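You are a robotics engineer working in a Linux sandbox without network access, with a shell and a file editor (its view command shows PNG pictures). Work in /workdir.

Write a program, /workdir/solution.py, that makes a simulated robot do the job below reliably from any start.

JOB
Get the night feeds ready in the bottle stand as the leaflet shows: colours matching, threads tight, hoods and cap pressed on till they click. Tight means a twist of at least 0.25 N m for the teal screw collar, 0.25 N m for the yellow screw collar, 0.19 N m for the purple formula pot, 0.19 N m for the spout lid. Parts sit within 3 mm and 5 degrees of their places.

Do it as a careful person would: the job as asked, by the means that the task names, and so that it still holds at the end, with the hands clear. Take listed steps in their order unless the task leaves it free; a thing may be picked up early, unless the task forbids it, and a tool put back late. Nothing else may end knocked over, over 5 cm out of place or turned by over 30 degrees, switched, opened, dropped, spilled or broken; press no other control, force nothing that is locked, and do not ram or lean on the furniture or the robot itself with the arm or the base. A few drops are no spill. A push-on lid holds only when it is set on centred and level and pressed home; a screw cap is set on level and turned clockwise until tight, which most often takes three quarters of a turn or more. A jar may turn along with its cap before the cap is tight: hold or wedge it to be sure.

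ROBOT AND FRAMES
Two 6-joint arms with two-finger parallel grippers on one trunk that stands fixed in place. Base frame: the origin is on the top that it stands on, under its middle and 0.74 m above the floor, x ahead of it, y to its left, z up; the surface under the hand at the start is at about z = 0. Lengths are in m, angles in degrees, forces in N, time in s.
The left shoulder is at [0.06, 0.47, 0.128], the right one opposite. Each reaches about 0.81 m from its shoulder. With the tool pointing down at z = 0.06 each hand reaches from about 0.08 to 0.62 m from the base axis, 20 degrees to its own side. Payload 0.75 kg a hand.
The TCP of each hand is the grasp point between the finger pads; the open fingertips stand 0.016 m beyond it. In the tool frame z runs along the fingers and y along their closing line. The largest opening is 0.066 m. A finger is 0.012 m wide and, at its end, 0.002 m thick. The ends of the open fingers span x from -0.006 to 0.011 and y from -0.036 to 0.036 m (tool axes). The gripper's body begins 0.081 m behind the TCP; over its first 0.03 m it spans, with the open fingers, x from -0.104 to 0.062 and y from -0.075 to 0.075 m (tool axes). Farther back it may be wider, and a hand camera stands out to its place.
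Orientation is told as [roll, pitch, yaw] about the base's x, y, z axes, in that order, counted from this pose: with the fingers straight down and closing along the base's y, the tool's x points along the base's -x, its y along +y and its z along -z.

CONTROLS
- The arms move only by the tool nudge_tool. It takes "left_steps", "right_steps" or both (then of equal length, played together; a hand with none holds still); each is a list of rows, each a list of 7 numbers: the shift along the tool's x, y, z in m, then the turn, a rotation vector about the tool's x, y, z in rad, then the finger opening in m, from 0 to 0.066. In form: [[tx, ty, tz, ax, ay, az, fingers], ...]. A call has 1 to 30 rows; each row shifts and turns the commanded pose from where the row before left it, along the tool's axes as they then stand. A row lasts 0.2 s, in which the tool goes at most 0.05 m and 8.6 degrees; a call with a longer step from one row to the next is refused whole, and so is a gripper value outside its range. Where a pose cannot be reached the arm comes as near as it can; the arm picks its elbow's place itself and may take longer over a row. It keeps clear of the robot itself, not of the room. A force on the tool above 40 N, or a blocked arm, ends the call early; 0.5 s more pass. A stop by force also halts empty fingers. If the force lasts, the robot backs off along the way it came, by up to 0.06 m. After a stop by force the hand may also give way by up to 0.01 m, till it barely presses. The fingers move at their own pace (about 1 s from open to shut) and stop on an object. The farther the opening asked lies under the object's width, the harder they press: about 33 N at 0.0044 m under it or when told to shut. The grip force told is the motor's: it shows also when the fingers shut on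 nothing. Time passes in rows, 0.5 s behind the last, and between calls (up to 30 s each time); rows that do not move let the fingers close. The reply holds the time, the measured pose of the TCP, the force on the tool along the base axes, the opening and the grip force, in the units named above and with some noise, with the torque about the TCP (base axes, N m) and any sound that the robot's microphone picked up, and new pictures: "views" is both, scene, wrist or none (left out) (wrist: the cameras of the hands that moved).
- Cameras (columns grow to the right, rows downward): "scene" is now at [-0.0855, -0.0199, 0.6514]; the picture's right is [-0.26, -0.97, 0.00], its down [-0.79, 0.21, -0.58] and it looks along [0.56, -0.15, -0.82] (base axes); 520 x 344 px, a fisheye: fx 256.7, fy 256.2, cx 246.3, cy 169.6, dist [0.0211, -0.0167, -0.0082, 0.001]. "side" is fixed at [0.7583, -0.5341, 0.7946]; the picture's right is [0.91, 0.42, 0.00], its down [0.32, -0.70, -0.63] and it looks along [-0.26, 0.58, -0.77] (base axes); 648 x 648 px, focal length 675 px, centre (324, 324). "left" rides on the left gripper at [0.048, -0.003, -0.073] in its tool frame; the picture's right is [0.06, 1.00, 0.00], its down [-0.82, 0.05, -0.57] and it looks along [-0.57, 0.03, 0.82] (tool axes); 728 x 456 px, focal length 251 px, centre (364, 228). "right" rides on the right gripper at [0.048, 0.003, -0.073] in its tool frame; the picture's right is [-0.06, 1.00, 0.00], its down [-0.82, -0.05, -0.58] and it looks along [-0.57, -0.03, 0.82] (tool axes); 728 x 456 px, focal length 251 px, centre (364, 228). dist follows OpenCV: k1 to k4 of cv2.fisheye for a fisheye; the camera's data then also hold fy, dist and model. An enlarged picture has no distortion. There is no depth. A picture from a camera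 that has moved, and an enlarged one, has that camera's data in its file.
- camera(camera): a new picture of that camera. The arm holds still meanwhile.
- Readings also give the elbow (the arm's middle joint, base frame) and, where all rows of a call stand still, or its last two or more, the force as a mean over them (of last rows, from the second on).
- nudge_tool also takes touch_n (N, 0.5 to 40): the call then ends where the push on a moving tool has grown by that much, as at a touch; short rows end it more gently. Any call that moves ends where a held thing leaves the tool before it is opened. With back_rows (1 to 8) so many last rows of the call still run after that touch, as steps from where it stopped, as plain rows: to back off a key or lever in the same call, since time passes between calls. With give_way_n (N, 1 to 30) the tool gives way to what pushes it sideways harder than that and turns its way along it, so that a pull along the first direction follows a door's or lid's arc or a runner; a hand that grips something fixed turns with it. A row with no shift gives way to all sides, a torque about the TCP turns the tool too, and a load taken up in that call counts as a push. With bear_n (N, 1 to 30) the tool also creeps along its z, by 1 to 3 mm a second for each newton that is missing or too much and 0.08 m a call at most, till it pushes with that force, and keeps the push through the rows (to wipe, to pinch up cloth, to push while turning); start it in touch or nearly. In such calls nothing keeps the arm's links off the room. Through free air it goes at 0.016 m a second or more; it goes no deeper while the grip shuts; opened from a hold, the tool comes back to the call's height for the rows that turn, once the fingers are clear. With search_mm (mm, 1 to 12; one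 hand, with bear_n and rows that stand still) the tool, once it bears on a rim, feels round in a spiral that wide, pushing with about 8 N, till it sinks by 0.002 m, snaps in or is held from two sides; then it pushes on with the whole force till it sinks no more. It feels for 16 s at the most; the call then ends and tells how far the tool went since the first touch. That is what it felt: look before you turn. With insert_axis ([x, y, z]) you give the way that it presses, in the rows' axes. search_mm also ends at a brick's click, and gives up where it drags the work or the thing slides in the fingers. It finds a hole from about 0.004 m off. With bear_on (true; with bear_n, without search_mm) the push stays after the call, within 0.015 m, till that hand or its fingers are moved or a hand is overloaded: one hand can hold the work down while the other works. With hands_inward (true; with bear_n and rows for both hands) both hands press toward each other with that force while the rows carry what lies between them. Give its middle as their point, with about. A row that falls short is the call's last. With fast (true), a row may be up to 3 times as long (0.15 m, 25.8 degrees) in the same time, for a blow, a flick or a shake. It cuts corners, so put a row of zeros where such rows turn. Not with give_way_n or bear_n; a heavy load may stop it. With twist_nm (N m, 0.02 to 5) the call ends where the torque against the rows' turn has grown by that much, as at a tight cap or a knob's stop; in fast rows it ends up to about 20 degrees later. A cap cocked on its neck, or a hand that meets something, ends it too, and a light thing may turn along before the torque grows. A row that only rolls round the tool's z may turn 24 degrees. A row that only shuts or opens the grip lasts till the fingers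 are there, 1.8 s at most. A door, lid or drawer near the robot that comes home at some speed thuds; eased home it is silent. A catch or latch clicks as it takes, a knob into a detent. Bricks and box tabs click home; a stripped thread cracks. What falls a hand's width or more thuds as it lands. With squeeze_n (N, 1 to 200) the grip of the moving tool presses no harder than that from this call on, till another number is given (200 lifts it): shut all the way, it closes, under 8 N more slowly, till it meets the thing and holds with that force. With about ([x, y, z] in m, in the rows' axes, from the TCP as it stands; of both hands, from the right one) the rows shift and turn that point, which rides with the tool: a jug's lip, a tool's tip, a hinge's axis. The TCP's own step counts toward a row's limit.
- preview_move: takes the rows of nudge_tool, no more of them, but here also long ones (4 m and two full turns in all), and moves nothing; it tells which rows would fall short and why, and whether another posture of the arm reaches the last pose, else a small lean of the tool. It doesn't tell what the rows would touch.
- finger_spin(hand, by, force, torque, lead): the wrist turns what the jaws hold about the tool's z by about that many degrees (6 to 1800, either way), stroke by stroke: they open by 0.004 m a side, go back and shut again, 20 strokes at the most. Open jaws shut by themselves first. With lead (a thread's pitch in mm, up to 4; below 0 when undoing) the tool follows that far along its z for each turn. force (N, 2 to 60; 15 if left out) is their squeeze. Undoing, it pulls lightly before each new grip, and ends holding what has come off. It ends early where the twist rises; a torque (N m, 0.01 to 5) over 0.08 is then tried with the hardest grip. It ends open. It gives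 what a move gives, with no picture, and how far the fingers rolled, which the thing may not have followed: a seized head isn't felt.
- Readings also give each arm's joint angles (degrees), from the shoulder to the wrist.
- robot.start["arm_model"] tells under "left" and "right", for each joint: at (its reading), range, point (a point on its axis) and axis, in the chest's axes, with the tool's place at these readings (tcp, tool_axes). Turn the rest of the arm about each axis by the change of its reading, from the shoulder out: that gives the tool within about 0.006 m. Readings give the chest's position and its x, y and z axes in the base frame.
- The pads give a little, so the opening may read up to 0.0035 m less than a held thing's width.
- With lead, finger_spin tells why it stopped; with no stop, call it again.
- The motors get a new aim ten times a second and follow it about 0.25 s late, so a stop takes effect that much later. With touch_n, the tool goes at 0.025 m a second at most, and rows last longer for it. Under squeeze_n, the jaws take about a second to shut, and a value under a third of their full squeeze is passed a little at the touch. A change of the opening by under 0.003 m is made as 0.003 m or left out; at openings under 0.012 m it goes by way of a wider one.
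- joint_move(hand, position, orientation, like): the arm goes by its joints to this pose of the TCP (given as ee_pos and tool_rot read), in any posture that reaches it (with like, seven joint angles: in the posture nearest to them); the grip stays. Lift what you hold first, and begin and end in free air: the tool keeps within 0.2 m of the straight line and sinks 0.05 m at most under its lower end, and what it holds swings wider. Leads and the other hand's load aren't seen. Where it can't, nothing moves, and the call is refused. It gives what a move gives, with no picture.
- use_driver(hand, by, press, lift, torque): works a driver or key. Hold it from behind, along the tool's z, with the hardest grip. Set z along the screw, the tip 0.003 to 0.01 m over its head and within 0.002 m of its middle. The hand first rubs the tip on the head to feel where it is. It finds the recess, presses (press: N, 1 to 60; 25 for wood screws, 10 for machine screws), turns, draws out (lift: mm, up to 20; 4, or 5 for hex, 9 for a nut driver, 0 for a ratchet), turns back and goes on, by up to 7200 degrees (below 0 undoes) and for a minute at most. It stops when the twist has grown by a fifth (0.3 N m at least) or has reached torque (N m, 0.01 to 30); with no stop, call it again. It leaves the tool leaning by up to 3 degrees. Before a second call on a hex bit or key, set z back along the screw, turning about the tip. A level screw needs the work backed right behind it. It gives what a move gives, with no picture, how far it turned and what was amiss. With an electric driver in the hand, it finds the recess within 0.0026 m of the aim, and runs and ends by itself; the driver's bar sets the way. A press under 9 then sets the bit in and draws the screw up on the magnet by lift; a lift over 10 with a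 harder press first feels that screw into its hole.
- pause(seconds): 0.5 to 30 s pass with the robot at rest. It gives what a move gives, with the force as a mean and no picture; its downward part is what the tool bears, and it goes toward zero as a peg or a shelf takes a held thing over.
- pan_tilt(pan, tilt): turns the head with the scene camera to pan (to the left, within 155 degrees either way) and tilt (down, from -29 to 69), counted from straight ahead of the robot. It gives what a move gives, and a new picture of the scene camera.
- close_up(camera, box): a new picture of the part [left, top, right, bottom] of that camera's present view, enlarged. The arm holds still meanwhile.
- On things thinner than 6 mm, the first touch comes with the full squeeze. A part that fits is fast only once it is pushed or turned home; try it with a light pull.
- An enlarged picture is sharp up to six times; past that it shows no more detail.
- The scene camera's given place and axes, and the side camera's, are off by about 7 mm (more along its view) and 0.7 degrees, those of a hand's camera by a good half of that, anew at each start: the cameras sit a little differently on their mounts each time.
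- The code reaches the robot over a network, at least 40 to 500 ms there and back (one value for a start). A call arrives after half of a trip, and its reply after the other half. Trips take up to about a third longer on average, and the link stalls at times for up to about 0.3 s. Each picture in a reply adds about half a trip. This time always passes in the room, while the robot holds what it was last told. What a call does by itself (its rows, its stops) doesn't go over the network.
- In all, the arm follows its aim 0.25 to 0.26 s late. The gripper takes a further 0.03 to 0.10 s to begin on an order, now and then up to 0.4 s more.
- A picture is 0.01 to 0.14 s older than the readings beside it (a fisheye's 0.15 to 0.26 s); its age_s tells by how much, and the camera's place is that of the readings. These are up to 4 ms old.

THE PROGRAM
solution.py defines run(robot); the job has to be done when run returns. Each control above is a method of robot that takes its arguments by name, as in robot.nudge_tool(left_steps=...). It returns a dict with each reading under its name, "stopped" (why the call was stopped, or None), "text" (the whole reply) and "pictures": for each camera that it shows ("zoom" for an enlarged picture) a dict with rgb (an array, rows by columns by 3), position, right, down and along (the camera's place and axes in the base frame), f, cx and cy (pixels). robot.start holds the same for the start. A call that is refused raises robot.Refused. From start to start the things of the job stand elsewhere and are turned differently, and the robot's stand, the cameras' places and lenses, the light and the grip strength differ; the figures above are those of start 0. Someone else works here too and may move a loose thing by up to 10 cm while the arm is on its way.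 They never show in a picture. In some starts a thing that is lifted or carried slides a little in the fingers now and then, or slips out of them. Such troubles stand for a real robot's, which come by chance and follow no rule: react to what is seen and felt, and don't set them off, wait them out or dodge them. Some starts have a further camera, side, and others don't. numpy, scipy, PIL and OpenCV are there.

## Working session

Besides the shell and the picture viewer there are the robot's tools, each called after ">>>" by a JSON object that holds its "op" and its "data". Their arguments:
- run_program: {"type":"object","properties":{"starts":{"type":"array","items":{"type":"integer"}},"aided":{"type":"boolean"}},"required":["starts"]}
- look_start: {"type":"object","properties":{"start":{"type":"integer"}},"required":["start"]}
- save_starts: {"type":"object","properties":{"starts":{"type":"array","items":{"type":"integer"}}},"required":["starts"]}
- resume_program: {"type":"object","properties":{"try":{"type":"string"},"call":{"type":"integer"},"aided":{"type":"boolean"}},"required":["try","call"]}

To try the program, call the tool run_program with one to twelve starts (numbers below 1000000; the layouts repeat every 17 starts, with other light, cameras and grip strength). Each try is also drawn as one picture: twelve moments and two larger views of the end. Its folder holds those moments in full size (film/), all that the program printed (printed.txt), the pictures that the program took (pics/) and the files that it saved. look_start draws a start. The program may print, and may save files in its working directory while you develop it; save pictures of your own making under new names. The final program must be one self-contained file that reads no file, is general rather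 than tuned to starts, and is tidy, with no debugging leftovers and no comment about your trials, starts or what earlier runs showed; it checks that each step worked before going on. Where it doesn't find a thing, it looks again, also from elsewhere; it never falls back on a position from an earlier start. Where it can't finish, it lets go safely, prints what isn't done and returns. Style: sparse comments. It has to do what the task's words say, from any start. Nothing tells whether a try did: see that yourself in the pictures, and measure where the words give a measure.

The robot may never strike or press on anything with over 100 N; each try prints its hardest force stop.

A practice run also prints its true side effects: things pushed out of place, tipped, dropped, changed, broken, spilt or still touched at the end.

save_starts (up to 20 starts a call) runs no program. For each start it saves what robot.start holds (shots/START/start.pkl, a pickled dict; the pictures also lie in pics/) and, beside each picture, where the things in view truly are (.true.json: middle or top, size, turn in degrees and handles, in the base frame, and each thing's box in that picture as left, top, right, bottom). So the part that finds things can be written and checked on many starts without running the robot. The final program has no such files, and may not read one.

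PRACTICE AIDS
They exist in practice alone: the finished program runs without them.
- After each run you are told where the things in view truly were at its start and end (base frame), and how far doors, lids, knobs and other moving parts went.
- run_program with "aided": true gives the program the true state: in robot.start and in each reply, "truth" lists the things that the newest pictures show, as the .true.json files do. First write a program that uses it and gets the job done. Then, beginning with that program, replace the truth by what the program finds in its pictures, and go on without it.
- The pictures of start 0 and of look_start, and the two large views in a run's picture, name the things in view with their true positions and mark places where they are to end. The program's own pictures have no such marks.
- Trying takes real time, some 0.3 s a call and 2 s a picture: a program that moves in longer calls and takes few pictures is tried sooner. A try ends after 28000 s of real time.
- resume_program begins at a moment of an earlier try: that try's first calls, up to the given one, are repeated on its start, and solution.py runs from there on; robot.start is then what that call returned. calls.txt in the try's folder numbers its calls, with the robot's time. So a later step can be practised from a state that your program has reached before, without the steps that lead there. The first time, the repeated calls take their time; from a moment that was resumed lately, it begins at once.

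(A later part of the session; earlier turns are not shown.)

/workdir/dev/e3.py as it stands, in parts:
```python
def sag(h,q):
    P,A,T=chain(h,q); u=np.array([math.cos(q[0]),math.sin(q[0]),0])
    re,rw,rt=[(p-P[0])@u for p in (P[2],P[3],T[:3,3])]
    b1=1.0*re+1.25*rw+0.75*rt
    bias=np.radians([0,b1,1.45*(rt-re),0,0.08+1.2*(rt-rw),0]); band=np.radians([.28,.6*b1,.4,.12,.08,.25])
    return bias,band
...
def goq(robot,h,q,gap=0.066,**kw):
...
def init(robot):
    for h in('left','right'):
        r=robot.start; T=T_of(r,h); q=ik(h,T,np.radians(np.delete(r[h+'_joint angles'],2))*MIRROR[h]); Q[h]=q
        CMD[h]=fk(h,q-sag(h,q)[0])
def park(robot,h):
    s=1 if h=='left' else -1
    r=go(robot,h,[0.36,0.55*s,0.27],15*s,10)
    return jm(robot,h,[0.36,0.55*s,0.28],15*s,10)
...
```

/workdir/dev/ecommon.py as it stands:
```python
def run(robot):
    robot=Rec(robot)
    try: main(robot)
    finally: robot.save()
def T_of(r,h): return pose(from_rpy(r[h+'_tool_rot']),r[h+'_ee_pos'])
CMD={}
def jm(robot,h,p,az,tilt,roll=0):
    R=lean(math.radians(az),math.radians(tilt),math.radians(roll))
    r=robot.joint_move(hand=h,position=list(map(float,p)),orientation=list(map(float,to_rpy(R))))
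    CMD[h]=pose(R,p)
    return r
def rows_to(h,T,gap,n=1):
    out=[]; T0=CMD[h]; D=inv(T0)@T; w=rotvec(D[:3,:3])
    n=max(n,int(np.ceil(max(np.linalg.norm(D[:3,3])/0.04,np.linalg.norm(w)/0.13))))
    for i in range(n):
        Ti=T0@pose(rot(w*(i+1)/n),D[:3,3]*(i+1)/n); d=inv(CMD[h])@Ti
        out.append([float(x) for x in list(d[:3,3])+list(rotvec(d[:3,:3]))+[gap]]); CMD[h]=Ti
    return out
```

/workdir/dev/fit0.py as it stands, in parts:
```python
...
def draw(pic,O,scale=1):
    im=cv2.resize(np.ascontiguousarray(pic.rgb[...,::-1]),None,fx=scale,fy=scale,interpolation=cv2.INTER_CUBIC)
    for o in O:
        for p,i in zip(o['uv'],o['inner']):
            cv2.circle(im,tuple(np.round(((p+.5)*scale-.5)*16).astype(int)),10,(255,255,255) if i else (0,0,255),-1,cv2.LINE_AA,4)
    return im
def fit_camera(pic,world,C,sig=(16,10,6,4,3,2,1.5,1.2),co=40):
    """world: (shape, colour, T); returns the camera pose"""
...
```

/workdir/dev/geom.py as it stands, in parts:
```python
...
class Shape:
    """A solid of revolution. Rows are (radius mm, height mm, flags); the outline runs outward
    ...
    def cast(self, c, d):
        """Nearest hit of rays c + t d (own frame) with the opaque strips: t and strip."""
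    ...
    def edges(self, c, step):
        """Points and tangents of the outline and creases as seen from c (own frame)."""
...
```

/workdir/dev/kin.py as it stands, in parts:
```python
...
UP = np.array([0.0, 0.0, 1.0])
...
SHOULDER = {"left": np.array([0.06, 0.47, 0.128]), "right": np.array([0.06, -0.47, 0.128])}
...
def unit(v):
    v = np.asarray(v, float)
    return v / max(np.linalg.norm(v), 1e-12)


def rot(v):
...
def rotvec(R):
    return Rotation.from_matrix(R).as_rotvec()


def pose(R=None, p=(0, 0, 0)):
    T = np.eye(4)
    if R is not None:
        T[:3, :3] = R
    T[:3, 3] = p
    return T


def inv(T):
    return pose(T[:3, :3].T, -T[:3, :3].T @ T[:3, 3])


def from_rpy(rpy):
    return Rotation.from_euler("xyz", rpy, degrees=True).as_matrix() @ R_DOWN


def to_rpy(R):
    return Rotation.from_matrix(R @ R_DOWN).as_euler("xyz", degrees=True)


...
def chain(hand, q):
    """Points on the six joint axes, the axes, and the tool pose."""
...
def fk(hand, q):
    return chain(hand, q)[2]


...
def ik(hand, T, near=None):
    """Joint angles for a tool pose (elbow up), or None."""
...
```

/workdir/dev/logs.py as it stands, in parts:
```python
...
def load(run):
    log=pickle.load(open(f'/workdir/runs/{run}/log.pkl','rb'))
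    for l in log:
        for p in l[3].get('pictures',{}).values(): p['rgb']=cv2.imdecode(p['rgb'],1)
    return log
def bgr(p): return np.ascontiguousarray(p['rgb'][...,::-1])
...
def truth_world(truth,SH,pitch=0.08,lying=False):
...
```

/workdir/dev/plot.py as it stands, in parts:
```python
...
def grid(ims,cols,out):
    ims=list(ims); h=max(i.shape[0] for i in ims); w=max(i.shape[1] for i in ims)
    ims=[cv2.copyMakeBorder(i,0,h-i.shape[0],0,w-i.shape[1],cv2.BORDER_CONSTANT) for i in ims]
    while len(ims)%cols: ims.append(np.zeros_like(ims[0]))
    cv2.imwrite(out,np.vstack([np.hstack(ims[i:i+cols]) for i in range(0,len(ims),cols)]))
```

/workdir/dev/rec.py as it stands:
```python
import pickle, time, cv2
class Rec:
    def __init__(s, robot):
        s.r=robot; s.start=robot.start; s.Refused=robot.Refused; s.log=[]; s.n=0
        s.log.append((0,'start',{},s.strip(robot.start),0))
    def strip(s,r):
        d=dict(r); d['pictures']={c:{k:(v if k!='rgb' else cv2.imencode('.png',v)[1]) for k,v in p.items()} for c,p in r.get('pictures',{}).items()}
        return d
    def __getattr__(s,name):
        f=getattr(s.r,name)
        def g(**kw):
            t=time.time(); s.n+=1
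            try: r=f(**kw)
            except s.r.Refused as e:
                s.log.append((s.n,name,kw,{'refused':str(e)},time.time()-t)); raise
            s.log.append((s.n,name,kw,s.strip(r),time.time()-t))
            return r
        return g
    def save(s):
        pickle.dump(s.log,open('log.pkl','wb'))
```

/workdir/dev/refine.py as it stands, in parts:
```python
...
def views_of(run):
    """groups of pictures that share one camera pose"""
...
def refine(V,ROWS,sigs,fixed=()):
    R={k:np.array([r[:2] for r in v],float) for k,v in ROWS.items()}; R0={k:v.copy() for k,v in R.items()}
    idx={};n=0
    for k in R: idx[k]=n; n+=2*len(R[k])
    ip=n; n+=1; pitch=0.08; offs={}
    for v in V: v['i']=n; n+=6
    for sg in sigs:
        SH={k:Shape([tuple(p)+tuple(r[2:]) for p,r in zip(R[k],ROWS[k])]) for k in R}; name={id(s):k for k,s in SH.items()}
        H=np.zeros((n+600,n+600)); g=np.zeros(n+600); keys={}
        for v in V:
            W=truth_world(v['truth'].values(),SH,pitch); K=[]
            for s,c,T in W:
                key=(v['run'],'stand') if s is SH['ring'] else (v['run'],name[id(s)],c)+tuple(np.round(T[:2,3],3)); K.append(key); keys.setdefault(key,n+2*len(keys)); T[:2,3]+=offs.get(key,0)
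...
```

View /workdir/dev/m.png

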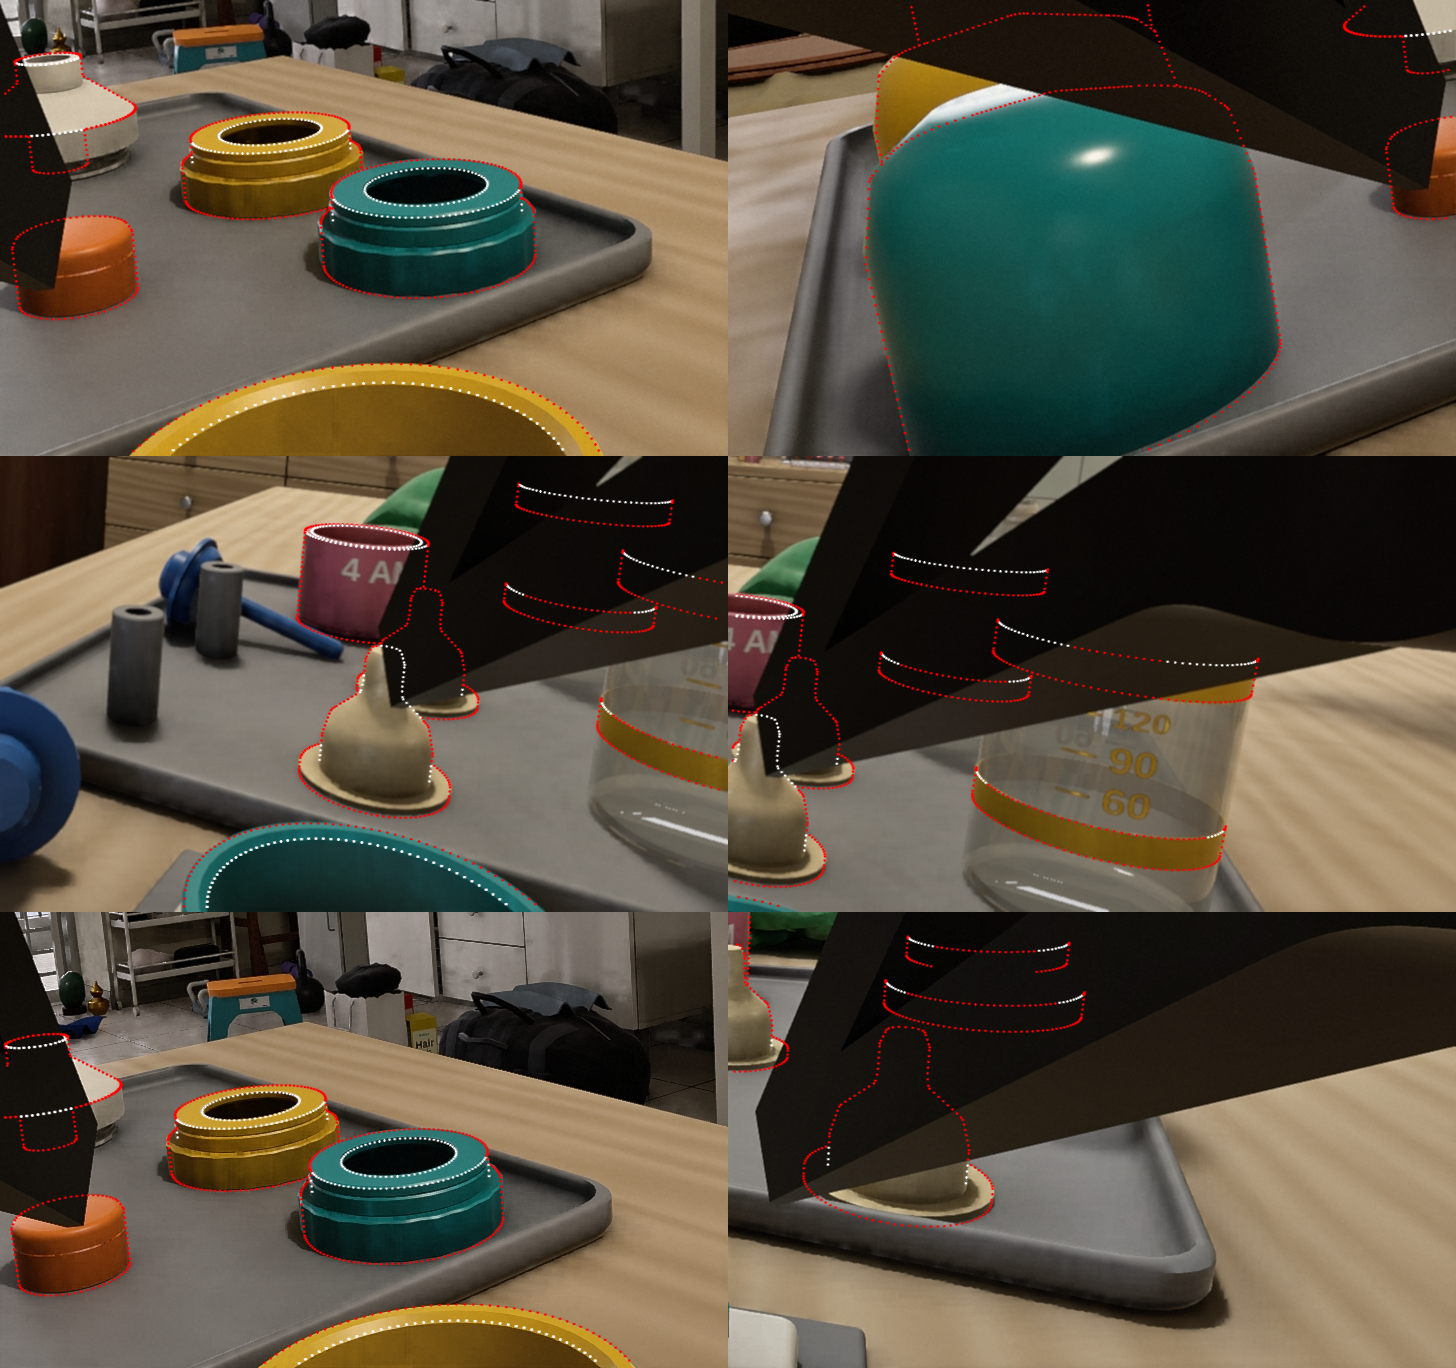

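```bash
cd /workdir; cat > dev/t.py <<'E'
import sys,time
sys.path.insert(0,'dev')
from logs import *; from plot import *
from scipy.optimize import least_squares
np.set_printoptions(precision=2,suppress=True,linewidth=170)
V=pickle.load(open('dev/cal0.pkl','rb'))
def levers(h,q):
    P,A,T=chain(h,q); u=np.array([math.cos(q[0]),math.sin(q[0]),0])
    re,rw,rt=[(p-P[0])@u for p in (P[2],P[3],T[:3,3])]
    w=np.cross(T[:3,2],[0,0,-1])
    return np.array([0,re+1.25*rw+.75*rt,1.45*(rt-re),w@A[3],w@A[4],w@A[5]+0.3*np.cross(-T[:3,0],[0,0,-1])@A[5]])
for run in('007_start11','007_start15'):
  for h in('right','left'):
    D=[]
    for v in V:
        if v['run']==run and v['cam']==h and h+'_ee_pos' in v['reply']:
            r=v['reply']; T=pose(from_rpy(r[h+'_tool_rot']),r[h+'_ee_pos']); q=ik(h,T); M=inv(T)@v['told']
            cov=v['cov']+np.diag([.0004**2]*3+[.002**2]*3)
            D.append((q,M,v['C'],np.linalg.cholesky(np.linalg.inv(cov)).T,levers(h,q),np.sqrt(np.diag(v['cov'])[:3].sum())))
    M=D[0][1]; print(run,h,len(D),'mount',M[:3,3]*1e3,np.degrees(rotvec(M[:3,:3])))
    for name,pri in [('joints',[.1]*6+[1e-5]*6+[.005]*3+[.008]*3+[1e-6]*6),('+sag',[.1]*6+[.05]*6+[.005]*3+[.008]*3+[1e-6]*6),('+free mount',[.1]*6+[.05]*6+[.02]*3+[.1]*3+[1e-6]*6),('+base',[.1]*6+[.05]*6+[.005]*3+[.008]*3+[.01]*3+[.02]*3)]:
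        pri=np.array(pri)
        def err(p):
            E=[]
            for q,M,C,L,lv,_ in D:
                B=pose(None,SHOULDER[h])@pose(rot(p[21:24]),p[18:21])@pose(None,-SHOULDER[h])
                d=inv(C)@B@fk(h,q+p[:6]+p[6:12]*lv)@M@pose(rot(p[15:18]),p[12:15]); E.append(np.r_[d[:3,3],rotvec(d[:3,:3])])
            return np.array(E)
        f=least_squares(lambda x:np.r_[np.concatenate([d[3]@e for d,e in zip(D,err(x*pri))]),x],np.zeros(24),loss='soft_l1',f_scale=1.5); p=f.x*pri
        E=err(p); good=np.array([d[5]<.003 for d in D])
        print('  ',name,'cost',round(f.cost,1),'med',np.median(abs(E[good]),0)*[1e3,1e3,1e3,57,57,57],'dq',np.degrees(p[:6]),'sag',np.degrees(p[6:12]),'m',p[12:15]*1e3,np.degrees(p[15:18]),*((p[18:21]*1e3,np.degrees(p[21:])) if name=='+base' else ()))
E
python3 dev/t.py
cat > dev/e4m.py <<'E'
def main(robot):
    init(robot); park(robot,'left'); park(robot,'right')
    r=robot.camera(camera='side'); pic=r['pictures']['side']
    P=[t['centre'] for t in r['truth'] if max(t.get('size',[1]))<.11]
    st=[t for t in r['truth'] if t['name']=='bottle stand'][0]; a=math.radians(st['yaw'])
    P+=[np.array(st['centre'])+k*.085*np.array([math.cos(a),math.sin(a),0]) for k in(-1,0,1)]
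    for p in P:
        d=np.array(p)-pic['position']; z=d@pic['along']; u=pic['cx']+pic['f']*(d@pic['right'])/z; v=pic['cy']+pic['f']*(d@pic['down'])/z
        u,v=int(np.clip(u,54,594)),int(np.clip(v,54,594))
        robot.close_up(camera='side',box=[u-54,v-54,u+54,v+54])
    for h,p,az,tl,rl in [('left',[.45,.2,.22],-30,45,0),('left',[.45,.2,.22],-30,45,90),('right',[.45,-.2,.22],30,45,0),('right',[.45,-.2,.22],30,45,90)]:
        jm(robot,h,p,az,tl,rl); d=np.array(p)+[-.03,0,.05]-pic['position']; z=d@pic['along']; u=pic['cx']+pic['f']*(d@pic['right'])/z; v=pic['cy']+pic['f']*(d@pic['down'])/z
        u,v=int(np.clip(u,130,518)),int(np.clip(v,130,518))
        robot.close_up(camera='side',box=[u-130,v-130,u+130,v+130])
    for g in(.066,.054,.042,.028,.014,0):
        robot.nudge_tool(left_steps=[[0,0,0,0,0,0,g]]*4,right_steps=[[0,0,0,0,0,0,g]]*4,views='wrist')
E
cat dev/kin.py dev/rec.py dev/ecommon.py dev/e3.py dev/e4m.py > solution.py
```

```text
007_start11 right 22 mount [ 48.1    2.52 -72.49] [-26.9  -28.45  90.26]
   joints cost 90.6 med [0.81 1.59 0.99 0.15 0.14 0.29] dq [ 0.03  0.66 -0.56 -0.57  0.83  1.65] sag [-0.  0.  0. -0. -0. -0.] m [1.44 2.48 0.33] [ 0.76 -0.35 -0.23]
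   +sag cost 74.2 med [0.89 1.47 0.75 0.18 0.12 0.19] dq [ 0.03  0.44 -1.74 -0.55  1.14  1.64] sag [-0.    0.14  1.71 -1.08 -1.12 -0.13] m [1.19 0.6  0.05] [ 1.29 -0.38 -0.25]
   +free mount cost 71.2 med [0.89 1.48 0.73 0.18 0.12 0.19] dq [ 0.02  0.43 -1.81 -0.54  1.15  1.32] sag [ 0.    0.14  1.82 -1.13 -1.18 -0.11] m [1.47 0.47 0.06] [ 1.33 -0.56  0.  ]
   +base cost 52.1 med [0.59 1.2  0.62 0.13 0.11 0.2 ] dq [ 0.11  1.6  -0.91 -0.5   0.73  1.78] sag [ 0.   -0.12  1.16 -0.03 -0.33  0.02] m [ 0.65 -2.41  1.78] [ 0.67 -0.31 -0.2 ] [1.08 0.1  7.29] [ 0.31 -0.71  0.  ]
007_start11 left 24 mount [ 47.81  -3.15 -72.96] [-27.96 -26.39  83.63]
   joints cost 171.6 med [1.34 0.97 1.09 0.23 0.13 0.13] dq [ 0.08 -0.82  0.88 -1.06 -1.49 -0.69] sag [-0.  0. -0.  0. -0.  0.] m [ 2.95  5.86 -9.45] [ 0.36 -0.03 -0.07]
   +sag cost 162.3 med [1.26 0.88 1.05 0.22 0.15 0.1 ] dq [ 0.1  -1.06  1.58 -1.04 -1.4  -0.67] sag [-0.    0.29 -1.33  0.35 -0.21  0.12] m [ 2.84  6.4  -9.82] [ 0.26 -0.07 -0.09]
   +free mount cost 159.9 med [1.22 0.88 1.04 0.22 0.15 0.1 ] dq [ 0.1  -1.04  1.59 -1.04 -1.41  0.99] sag [ 0.    0.29 -1.37  0.34 -0.21  0.12] m [ 1.47  6.39 -9.93] [ 0.26  0.88 -1.45]
   +base cost 83.2 med [0.73 1.22 0.34 0.28 0.12 0.12] dq [ 0.29  0.86 -1.16 -0.84 -1.47 -0.41] sag [-0.   -0.16  1.02  0.21 -0.17  0.01] m [ 2.05  4.45 -6.79] [0.45 0.1  0.05] [-8.42  2.86  4.93] [-0.51  0.18  0.01]
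007_start15 right 23 mount [ 47.74   2.53 -72.54] [-26.91 -28.43  90.27]
   joints cost 71.3 med [0.78 0.88 0.46 0.21 0.09 0.13] dq [-1.37 -0.49  0.23  3.21  0.35 -2.45] sag [-0. -0. -0. -0. -0. -0.] m [ 1.01  1.77 -5.84] [-0.12  0.28  0.13]
   +sag cost 66.1 med [0.87 0.77 0.54 0.21 0.07 0.12] dq [-1.34 -0.21  0.27  3.21  0.42 -2.41] sag [-0.   -0.1  -0.49 -0.51 -0.19 -0.01] m [ 0.64  1.49 -6.69] [0.06 0.28 0.13]
   +free mount cost 64.9 med [0.87 0.77 0.55 0.21 0.07 0.12] dq [-1.34 -0.19  0.26  3.21  0.42  0.52] sag [-0.   -0.1  -0.49 -0.52 -0.2   0.  ] m [-1.94  1.54 -6.71] [ 0.07  1.96 -2.26]
   +base cost 29.0 med [0.5  0.42 0.44 0.08 0.06 0.08] dq [-1.18  0.16 -0.66  2.93  0.27 -2.49] sag [ 0.   -0.06  1.03  0.12 -0.13  0.13] m [ 1.34 -0.31 -3.97] [-0.22  0.04 -0.  ] [-1.68 -1.94  6.93] [ 0.43  0.48 -0.05]
007_start15 left 24 mount [ 47.38  -2.9  -72.92] [-28.01 -26.4   83.72]
   joints cost 130.2 med [0.68 0.87 1.05 0.28 0.16 0.1 ] dq [-2.34  1.15 -1.58  6.84  1.84 -0.5 ] sag [ 0. -0.  0. -0. -0. -0.] m [-3.    0.74  6.82] [0.55 0.25 0.17]
   +sag cost 114.1 med [0.8  1.15 0.68 0.29 0.16 0.13] dq [-2.3   1.2  -3.02  6.77  1.98 -0.45] sag [-0.   -0.13  2.84 -0.66 -1.13  0.08] m [-3.14  0.24  7.09] [0.8  0.29 0.19]
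   +free mount cost 111.6 med [0.79 1.17 0.67 0.28 0.16 0.14] dq [-2.3   1.18 -3.03  6.76  1.97  0.95] sag [-0.   -0.12  2.88 -0.68 -1.14  0.08] m [-4.23  0.28  7.19] [ 0.83  1.09 -0.95]
   +base cost 83.3 med [0.99 0.7  0.48 0.22 0.21 0.09] dq [-2.14  0.71 -1.37  6.84  1.61 -0.55] sag [ 0.   -0.09  1.15 -0.06 -0.25 -0.01] m [-2.   -0.83  7.06] [0.37 0.09 0.08] [ 1.86 -3.05  2.85] [ 0.24  0.06 -0.08]
```

>>> {"op": "run_program", "data": {"starts": [9,7], "aided": true}}

```text
start 9: the program ran to its end; ended at 39 s after 37 calls; force stops 0; side effects: none; picture: runs/008_start9/film.png
truly, at the start (base frame, m): bottle stand middle [0.513, 0.054, 0.018], turned 83.0 degrees; teal feeding bottle middle [0.455, -0.324, 0.054], turned 89.0 degrees; vent tube middle [0.613, -0.247, 0.045], turned -1.0 degrees; silicone teat middle [0.535, -0.246, 0.024], turned -1.0 degrees; yellow feeding bottle middle [0.369, -0.184, 0.05], turned -53.0 degrees; vent tube middle [0.604, -0.146, 0.018], turned -92.0 degrees; silicone teat middle [0.502, -0.159, 0.024], turned -158.0 degrees; pink formula pot middle [0.572, -0.326, 0.025], turned 89.0 degrees; teal screw collar middle [0.597, 0.261, 0.014], turned 1.0 degrees; teal bottle hood middle [0.441, 0.259, 0.031], turned 1.0 degrees; yellow screw collar middle [0.596, 0.341, 0.014], turned 1.0 degrees; yellow bottle hood middle [0.44, 0.339, 0.031], turned 1.0 degrees; purple formula pot middle [0.447, 0.419, 0.029], turned 91.0 degrees; spout lid middle [0.556, 0.421, 0.023], turned 91.0 degrees; spout cap middle [0.519, 0.3, 0.012], turned 1.0 degrees; night feed leaflet middle [0.189, 0.047, 0.133], turned 96.0 degrees
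truly, at the end (base frame, m): bottle stand middle [0.513, 0.054, 0.018], turned 83.0 degrees; teal feeding bottle middle [0.455, -0.324, 0.054], turned 89.0 degrees; vent tube middle [0.613, -0.247, 0.045], turned -1.0 degrees; silicone teat middle [0.535, -0.246, 0.024], turned -1.0 degrees; yellow feeding bottle middle [0.369, -0.184, 0.05], turned -53.0 degrees; vent tube middle [0.604, -0.146, 0.018], turned -92.0 degrees; silicone teat middle [0.502, -0.159, 0.024], turned -158.0 degrees; pink formula pot middle [0.572, -0.326, 0.025], turned 89.0 degrees; teal screw collar middle [0.597, 0.261, 0.014], turned 1.0 degrees; teal bottle hood middle [0.441, 0.259, 0.031], turned 1.0 degrees; yellow screw collar middle [0.596, 0.341, 0.014], turned 1.0 degrees; yellow bottle hood middle [0.44, 0.339, 0.031], turned 1.0 degrees; purple formula pot middle [0.447, 0.419, 0.029], turned 91.0 degrees; spout lid middle [0.556, 0.421, 0.023], turned 91.0 degrees; spout cap middle [0.519, 0.3, 0.012], turned 1.0 degrees; bottle drying tray middle [0.535, -0.246, 0.02], turned 89.0 degrees

start 7: the program ran to its end; ended at 34 s after 37 calls; force stops 0; side effects: none; picture: runs/008_start7/film.png
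truly, at the start (base frame, m): bottle stand middle [0.508, 0.05, 0.018], turned 90.0 degrees; teal feeding bottle middle [0.41, -0.308, 0.054], turned 79.0 degrees; vent tube middle [0.583, -0.204, 0.017], turned -112.0 degrees; silicone teat middle [0.501, -0.244, 0.024], turned -11.0 degrees; yellow feeding bottle middle [0.424, -0.23, 0.054], turned 119.0 degrees; vent tube middle [0.59, -0.122, 0.016], turned -31.0 degrees; silicone teat middle [0.468, -0.137, 0.024], turned 158.0 degrees; pink formula pot middle [0.525, -0.33, 0.025], turned 79.0 degrees; teal screw collar middle [0.606, 0.25, 0.014], turned 0.0 degrees; teal bottle hood middle [0.45, 0.25, 0.031], turned 0.0 degrees; yellow screw collar middle [0.606, 0.33, 0.014], turned 0.0 degrees; yellow bottle hood middle [0.45, 0.33, 0.031], turned 0.0 degrees; purple formula pot middle [0.458, 0.41, 0.029], turned 90.0 degrees; spout lid middle [0.567, 0.41, 0.023], turned 90.0 degrees; spout cap middle [0.528, 0.29, 0.012], turned 0.0 degrees; night feed leaflet middle [0.189, 0.006, 0.133], turned 100.0 degrees
truly, at the end (base frame, m): bottle stand middle [0.508, 0.05, 0.018], turned 90.0 degrees; teal feeding bottle middle [0.41, -0.308, 0.054], turned 79.0 degrees; vent tube middle [0.583, -0.204, 0.017], turned -112.0 degrees; silicone teat middle [0.501, -0.244, 0.024], turned -11.0 degrees; yellow feeding bottle middle [0.424, -0.23, 0.054], turned 119.0 degrees; vent tube middle [0.59, -0.122, 0.016], turned -31.0 degrees; silicone teat middle [0.468, -0.137, 0.024], turned 158.0 degrees; pink formula pot middle [0.525, -0.33, 0.025], turned 79.0 degrees; teal screw collar middle [0.606, 0.25, 0.014], turned 0.0 degrees; teal bottle hood middle [0.45, 0.25, 0.031], turned 0.0 degrees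; yellow screw collar middle [0.606, 0.33, 0.014], turned 0.0 degrees; yellow bottle hood middle [0.45, 0.33, 0.031], turned 0.0 degrees; purple formula pot middle [0.458, 0.41, 0.029], turned 90.0 degrees; spout lid middle [0.567, 0.41, 0.023], turned 90.0 degrees; spout cap middle [0.528, 0.29, 0.012], turned 0.0 degrees; bottle drying tray middle [0.501, -0.244, 0.02], turned 79.0 degrees
```

```bash
cd /workdir
cat > dev/t.py <<'E'
import sys,time
sys.path.insert(0,'dev')
from logs import *; from plot import *
log=load('008_start9'); Z=[bgr(l[3]['pictures']['zoom']) for l in log if 'zoom' in l[3]['pictures']]
print(len(Z),[t['name'] for t in [l for l in log if l[1]=='camera'][0][3]['truth']])
g=lambda im:(255*(im/255.)**.75).astype(np.uint8)
grid([g(Z[i][74:574,124:524]) for i in (0,1,2,4,6,7,8,11,12,13,14,15)],4,'dev/m.png')
grid([(255*(cv2.resize(z,(500,500))/255.)**.5).astype(np.uint8) for z in Z[-4:]],4,'dev/m2.png')
E
python3 dev/t.py
```

```text
21 ['bottle stand', 'teal feeding bottle', 'vent tube', 'silicone teat', 'yellow feeding bottle', 'vent tube', 'silicone teat', 'pink formula pot', 'teal screw collar', 'teal bottle hood', 'yellow screw collar', 'yellow bottle hood', 'purple formula pot', 'spout lid', 'spout cap', 'green toddler t-shirt']
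```

View /workdir/dev/m.png

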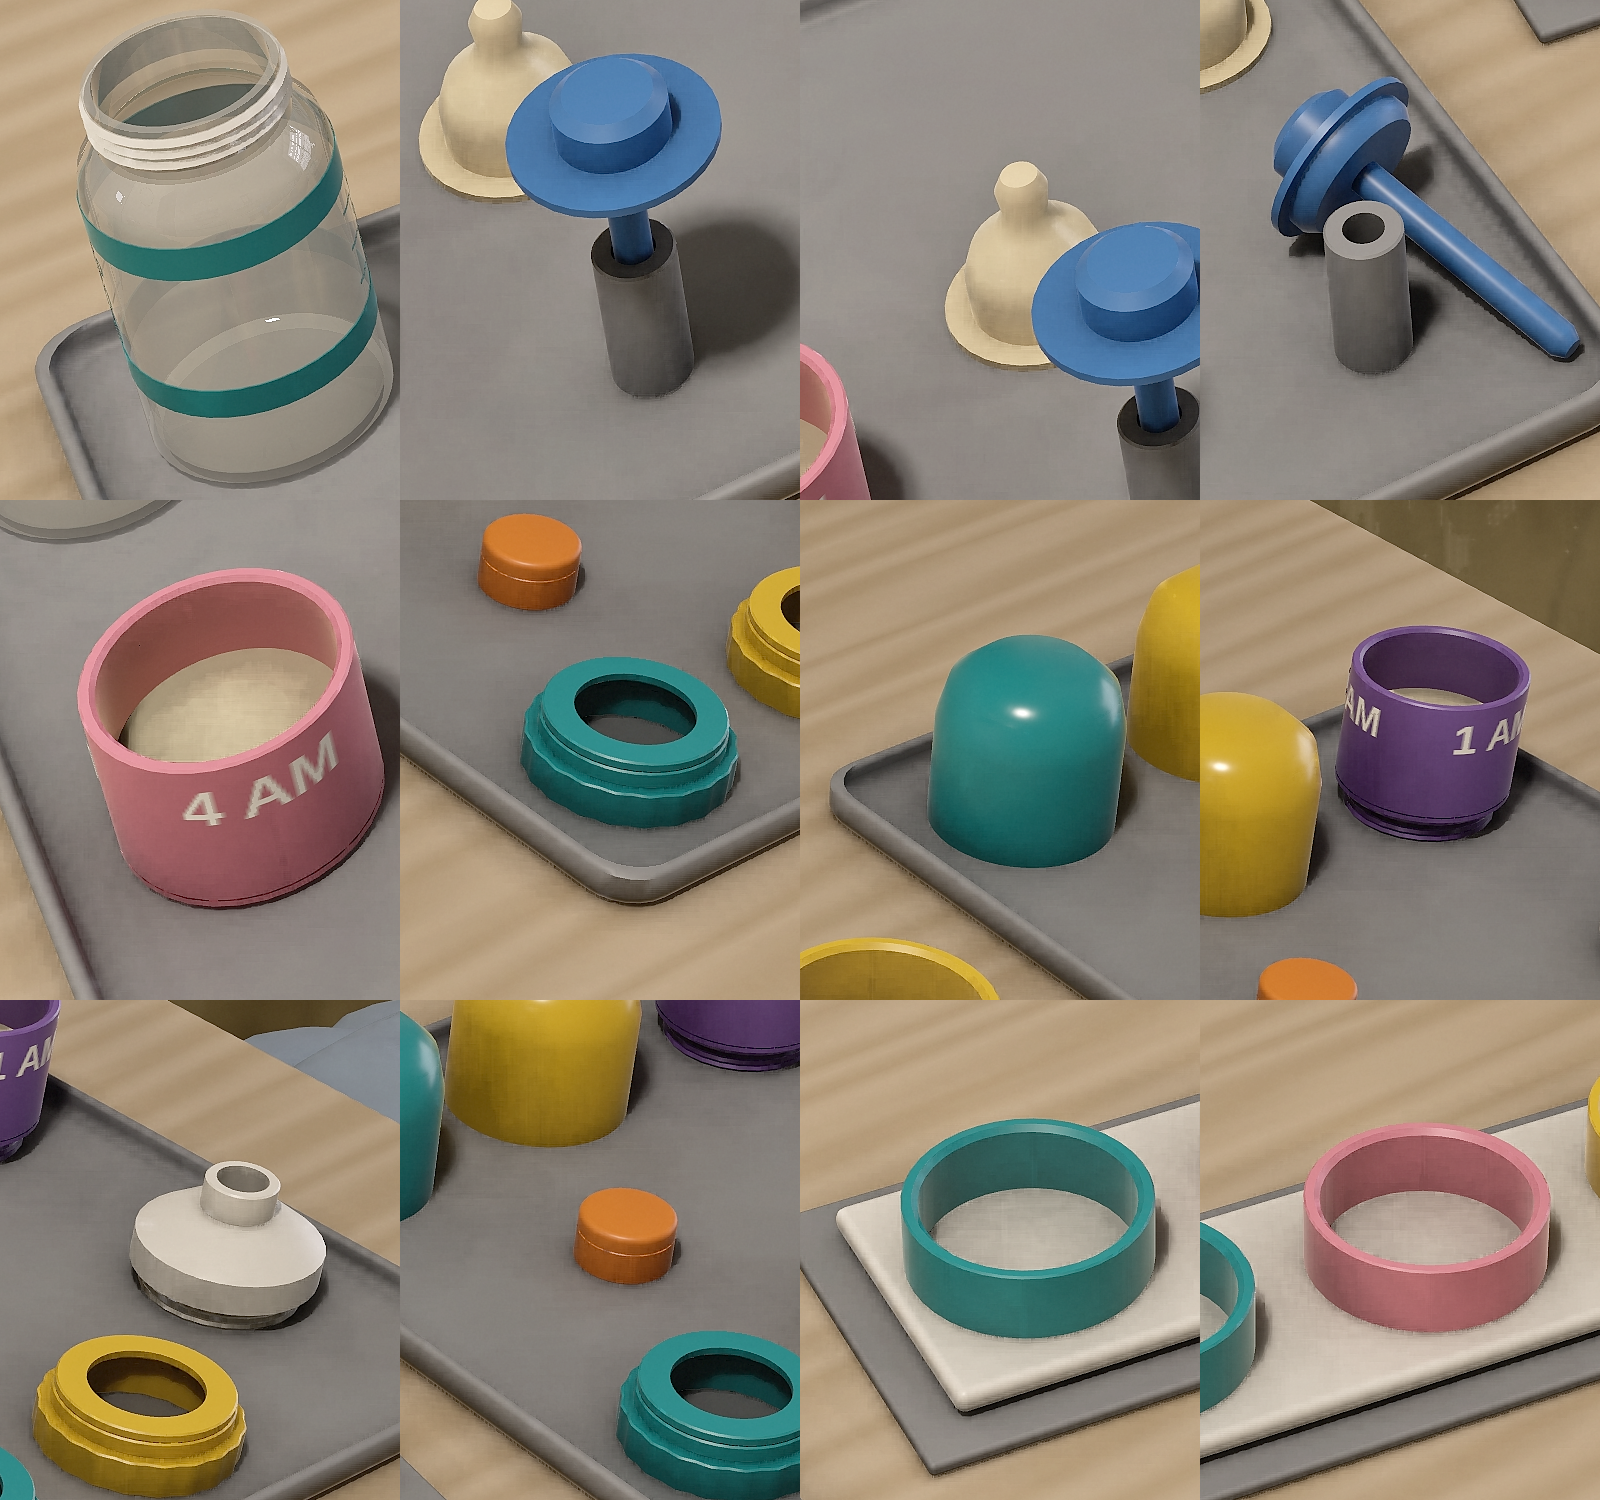

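View /workdir/dev/m2.png

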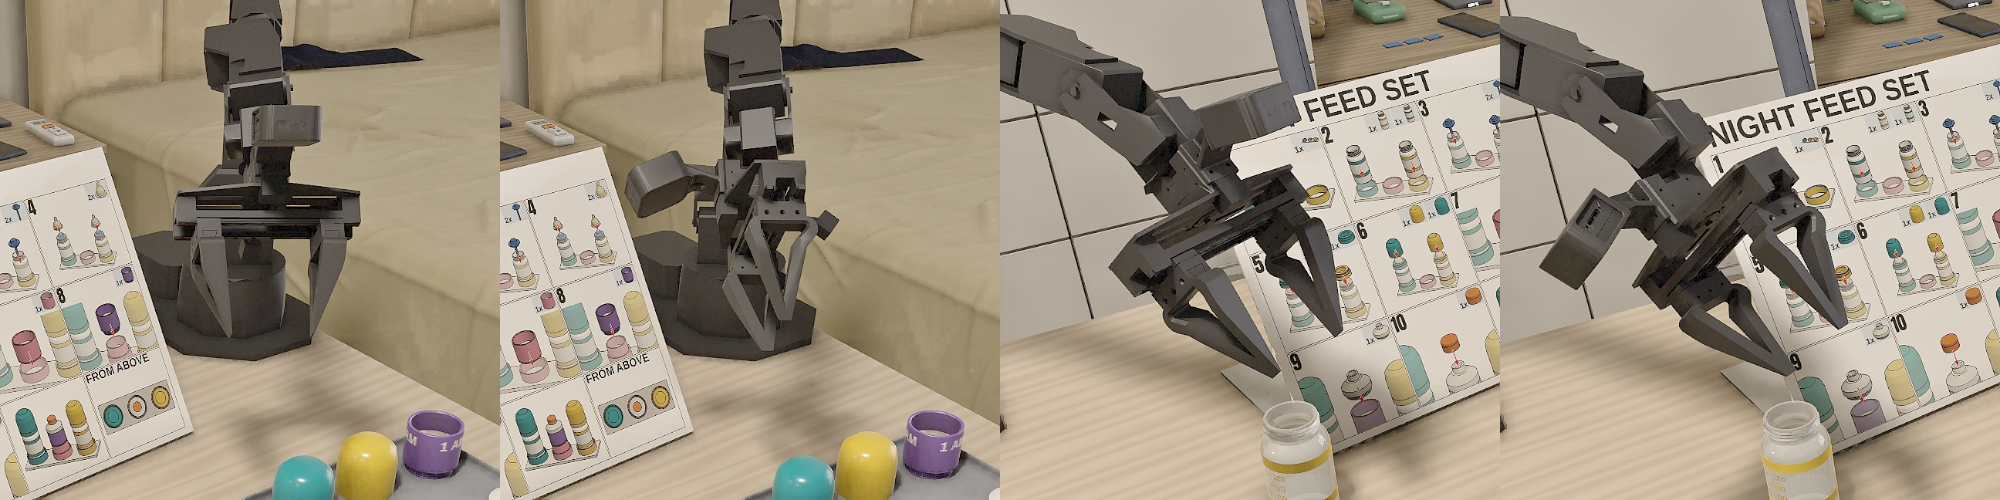

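```bash
cd /workdir; cat > dev/e5m.py <<'E'
def main(robot):
    init(robot); park(robot,'left'); park(robot,'right')
    pic=robot.start['pictures']['side']; h='right'; p=np.array([.45,-.3,.22])
    v=unit(p+[0,0,.05]-pic['position']); z=unit(np.cross(np.cross(v,-UP),v))
    for name,R in(('x',np.array([v,np.cross(z,v),z]).T),('y',np.array([np.cross(v,z),v,z]).T),('-x',np.array([-v,np.cross(z,-v),z]).T)):
        try: r=robot.joint_move(hand=h,position=p.tolist(),orientation=to_rpy(R).tolist())
        except robot.Refused as e: print(name,e); continue
        for g in((.066,.02,.066) if name=='x' else (.066,)):
          r=robot.nudge_tool(right_steps=[[0,0,0,0,0,0,g]]*5)
          for c,w in((.07,130),(.02,60)):
            d=p-R[:,2]*c-pic['position']; zz=d@pic['along']; u=int(pic['cx']+pic['f']*(d@pic['right'])/zz); vv=int(pic['cy']+pic['f']*(d@pic['down'])/zz)
            robot.close_up(camera='side',box=[max(u-w,0),max(vv-w,0),u+w,vv+w])
    jm(robot,'right',[.33,-.5,.22],-70,0); jm(robot,'left',[.36,.3,.22],-110,0)
    for g in(.066,.04,.02,0):
        robot.nudge_tool(left_steps=[[0,0,0,0,0,0,g]]*5,right_steps=[[0,0,0,0,0,0,g]]*5,views='wrist')
        for h in('left','right'): robot.close_up(camera=h,box=[243,140,485,292])
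E
cat dev/kin.py dev/rec.py dev/ecommon.py dev/e3.py dev/e5m.py > solution.py
cat > dev/shapes0.py <<'E'
from geom import *
ROWS = {
 'ring': [(28,10),(31.7,10),(31.7,28),(29.5,28),(28,26.5,'e'),(28,10,'p'),(0,10)],
 'bottle': [(0,0,'c'),(24,0,'c'),(27,3,'c'),(27,24),(27,32,'c'),(27,65),(27,74,'c'),(27,76,'c'),(20,86,'c'),(20,100,'c'),(18,100)],
 'collar': [(22,0),(27.6,0),(27.6,11),(24.4,11),(24.4,19,'e'),(15.9,19,'e'),(15.9,17)],
 'hood': [(25,0),(28,0),(28,34),(26.5,42),(22,49),(13,53.5),(0,54)],
 'pink': [(0,0),(27,0),(27,42,'e'),(24,42,'e'),(24,24,'x'),(0,27)],
 'purple': [(0,0),(23,0),(23,8),(27,8),(27,50,'e'),(24,50,'e'),(24,32,'x'),(0,35)],
 'lid': [(0,0,'x'),(23,0,'x'),(23,8,'x'),(27,8),(27,18,'e'),(11,29),(11,38,'e'),(8,38,'e'),(8,28)],
 'cap': [(11,0),(14,0),(14,14.5),(12.5,16),(0,16)],
 'teat': [(12,0),(21,0),(21,2),(15.4,2),(15.4,12),(13.8,18.6),(9,24),(5,27),(5,31),(5.8,36),(3.8,40),(0,40)],
 'vent': [(0,0),(2,0),(3.8,4),(3.8,62),(14,62),(16.5,66),(16.5,69),(21,69),(21,71),(11.5,71),(11.5,78.7),(9.6,81),(0,81)],
}
E
cat > dev/t2.py <<'E'
import sys; sys.path.insert(0,'dev')
from refine import *
from shapes0 import ROWS
SH={k:Shape(v) for k,v in ROWS.items()}; V=[]
for run in('008_start9','008_start7'):
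    v=[v for v in views_of(run) if v['cam']=='side'][0]; v['pics']=v['pics'][:18]; pic=v['pics'][0]
    C,q,ex=fit_camera(pic,truth_world(v['truth'].values(),SH,.085),pic.told,co=16); v['C']=C; V.append(v); print(q,len(v['pics']))
import refine as rf
refine(V,ROWS,[2,1.5,1,1,.7,.7,.5,.5,.4,.4,.3,.3])
v=V[0]; grid([draw(v['pics'][i+1],v['O'][i+1])[124:524,144:504] for i in (0,1,5,6,7,8,11,12)],4,'dev/m.png')
E
sed -i 's/pitch=0.08;/pitch=0.085;/' dev/refine.py; python3 dev/t2.py
```

```text
0.6447495495011125 18
0.533280248801562 18
pitch 0.08506
 'ring': [(28.0, 8.6), (31.9, 8.6), (31.9, 28.0), (28.9, 28.0), (27.7, 26.8, 'e'), (27.7, 8.3, 'p'), (0.0, 8.3)] ,
 'bottle': [(0.0, 0.0, 'c'), (24.0, 0.0, 'c'), (27.0, 3.0, 'c'), (27.0, 23.1), (27.0, 31.2, 'c'), (27.0, 64.3), (27.0, 73.3, 'c'), (27.0, 76.0, 'c'), (20.0, 86.0, 'c'), (20.0, 100.0, 'c'), (18.0, 100.0)] ,
 'collar': [(22.0, 0.0), (27.7, 0.0), (27.7, 11.4), (24.4, 11.4), (24.4, 19.0, 'e'), (16.1, 19.0, 'e'), (16.1, 17.0)] ,
 'hood': [(25.0, 0.0), (28.0, 0.0), (28.0, 32.4), (25.4, 45.1), (18.1, 52.3), (13.0, 53.5), (0.0, 54.0)] ,
 'pink': [(0.0, 0.0), (27.0, 0.0), (27.0, 42.0, 'e'), (24.7, 42.0, 'e'), (24.7, 20.0, 'x'), (0.0, 27.0)] ,
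 'purple': [(0.0, 0.0), (22.2, 0.0), (22.2, 11.4), (27.0, 11.4), (27.0, 50.0, 'e'), (24.5, 50.0, 'e'), (24.5, 28.9, 'x'), (0.0, 35.0)] ,
 'lid': [(0.0, 0.0, 'x'), (23.0, 0.0, 'x'), (23.0, 8.1, 'x'), (27.0, 8.1), (27.0, 18.2, 'e'), (10.4, 31.0), (10.4, 38.0, 'e'), (7.5, 38.0, 'e'), (7.5, 28.0)] ,
 'cap': [(11.0, 0.0), (14.0, 0.0), (14.0, 14.4), (12.6, 16.0), (0.0, 16.0)] ,
 'teat': [(12.0, 0.0), (21.0, 0.0), (21.0, 2.6), (15.4, 2.6), (15.4, 12.3), (13.6, 18.2), (7.4, 23.7), (5.1, 28.2), (5.1, 30.5), (5.8, 35.3), (3.5, 40.0), (0.0, 40.0)] ,
 'vent': [(0.0, 0.0), (2.0, 0.0), (3.8, 4.0), (3.8, 62.0), (14.0, 62.0), (16.5, 66.0), (16.5, 68.5), (21.0, 68.5), (21.0, 71.0), (11.5, 71.0), (11.5, 79.4), (9.9, 81.0), (0.0, 81.0)] ,
```

>>> {"op": "run_program", "data": {"starts": [9]}}

```text
start 9: the program ran to its end; ended at 48 s after 37 calls; force stops 0; side effects: none; picture: runs/009_start9/film.png
truly, at the start (base frame, m): bottle stand middle [0.513, 0.054, 0.018], turned 83.0 degrees; teal feeding bottle middle [0.455, -0.324, 0.054], turned 89.0 degrees; vent tube middle [0.613, -0.247, 0.045], turned -1.0 degrees; silicone teat middle [0.535, -0.246, 0.024], turned -1.0 degrees; yellow feeding bottle middle [0.369, -0.184, 0.05], turned -53.0 degrees; vent tube middle [0.604, -0.146, 0.018], turned -92.0 degrees; silicone teat middle [0.502, -0.159, 0.024], turned -158.0 degrees; pink formula pot middle [0.572, -0.326, 0.025], turned 89.0 degrees; teal screw collar middle [0.597, 0.261, 0.014], turned 1.0 degrees; teal bottle hood middle [0.441, 0.259, 0.031], turned 1.0 degrees; yellow screw collar middle [0.596, 0.341, 0.014], turned 1.0 degrees; yellow bottle hood middle [0.44, 0.339, 0.031], turned 1.0 degrees; purple formula pot middle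 [0.447, 0.419, 0.029], turned 91.0 degrees; spout lid middle [0.556, 0.421, 0.023], turned 91.0 degrees; spout cap middle [0.519, 0.3, 0.012], turned 1.0 degrees; night feed leaflet middle [0.189, 0.047, 0.133], turned 96.0 degrees
truly, at the end (base frame, m): bottle stand middle [0.513, 0.054, 0.018], turned 83.0 degrees; teal feeding bottle middle [0.455, -0.324, 0.054], turned 89.0 degrees; vent tube middle [0.613, -0.247, 0.045], turned -1.0 degrees; silicone teat middle [0.535, -0.246, 0.024], turned -1.0 degrees; yellow feeding bottle middle [0.369, -0.184, 0.05], turned -53.0 degrees; vent tube middle [0.604, -0.146, 0.018], turned -92.0 degrees; silicone teat middle [0.502, -0.159, 0.024], turned -158.0 degrees; pink formula pot middle [0.572, -0.326, 0.025], turned 89.0 degrees; teal screw collar middle [0.597, 0.261, 0.014], turned 1.0 degrees; teal bottle hood middle [0.441, 0.259, 0.031], turned 1.0 degrees; yellow screw collar middle [0.596, 0.341, 0.014], turned 1.0 degrees; yellow bottle hood middle [0.44, 0.339, 0.031], turned 1.0 degrees; purple formula pot middle [0.447, 0.419, 0.029], turned 91.0 degrees; spout lid middle [0.556, 0.421, 0.023], turned 91.0 degrees; spout cap middle [0.519, 0.3, 0.012], turned 1.0 degrees; green toddler t-shirt middle [0.501, -0.52, 0.022], its own corners (two of the hem, then the upper outer ends) [[0.455, -0.464, 0.016], [0.487, -0.467, 0.001], [0.472, -0.523, 0.001], [0.604, -0.466, 0.001]], the middle of its top edge [0.516, -0.554, 0.004], 23% lying open
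```

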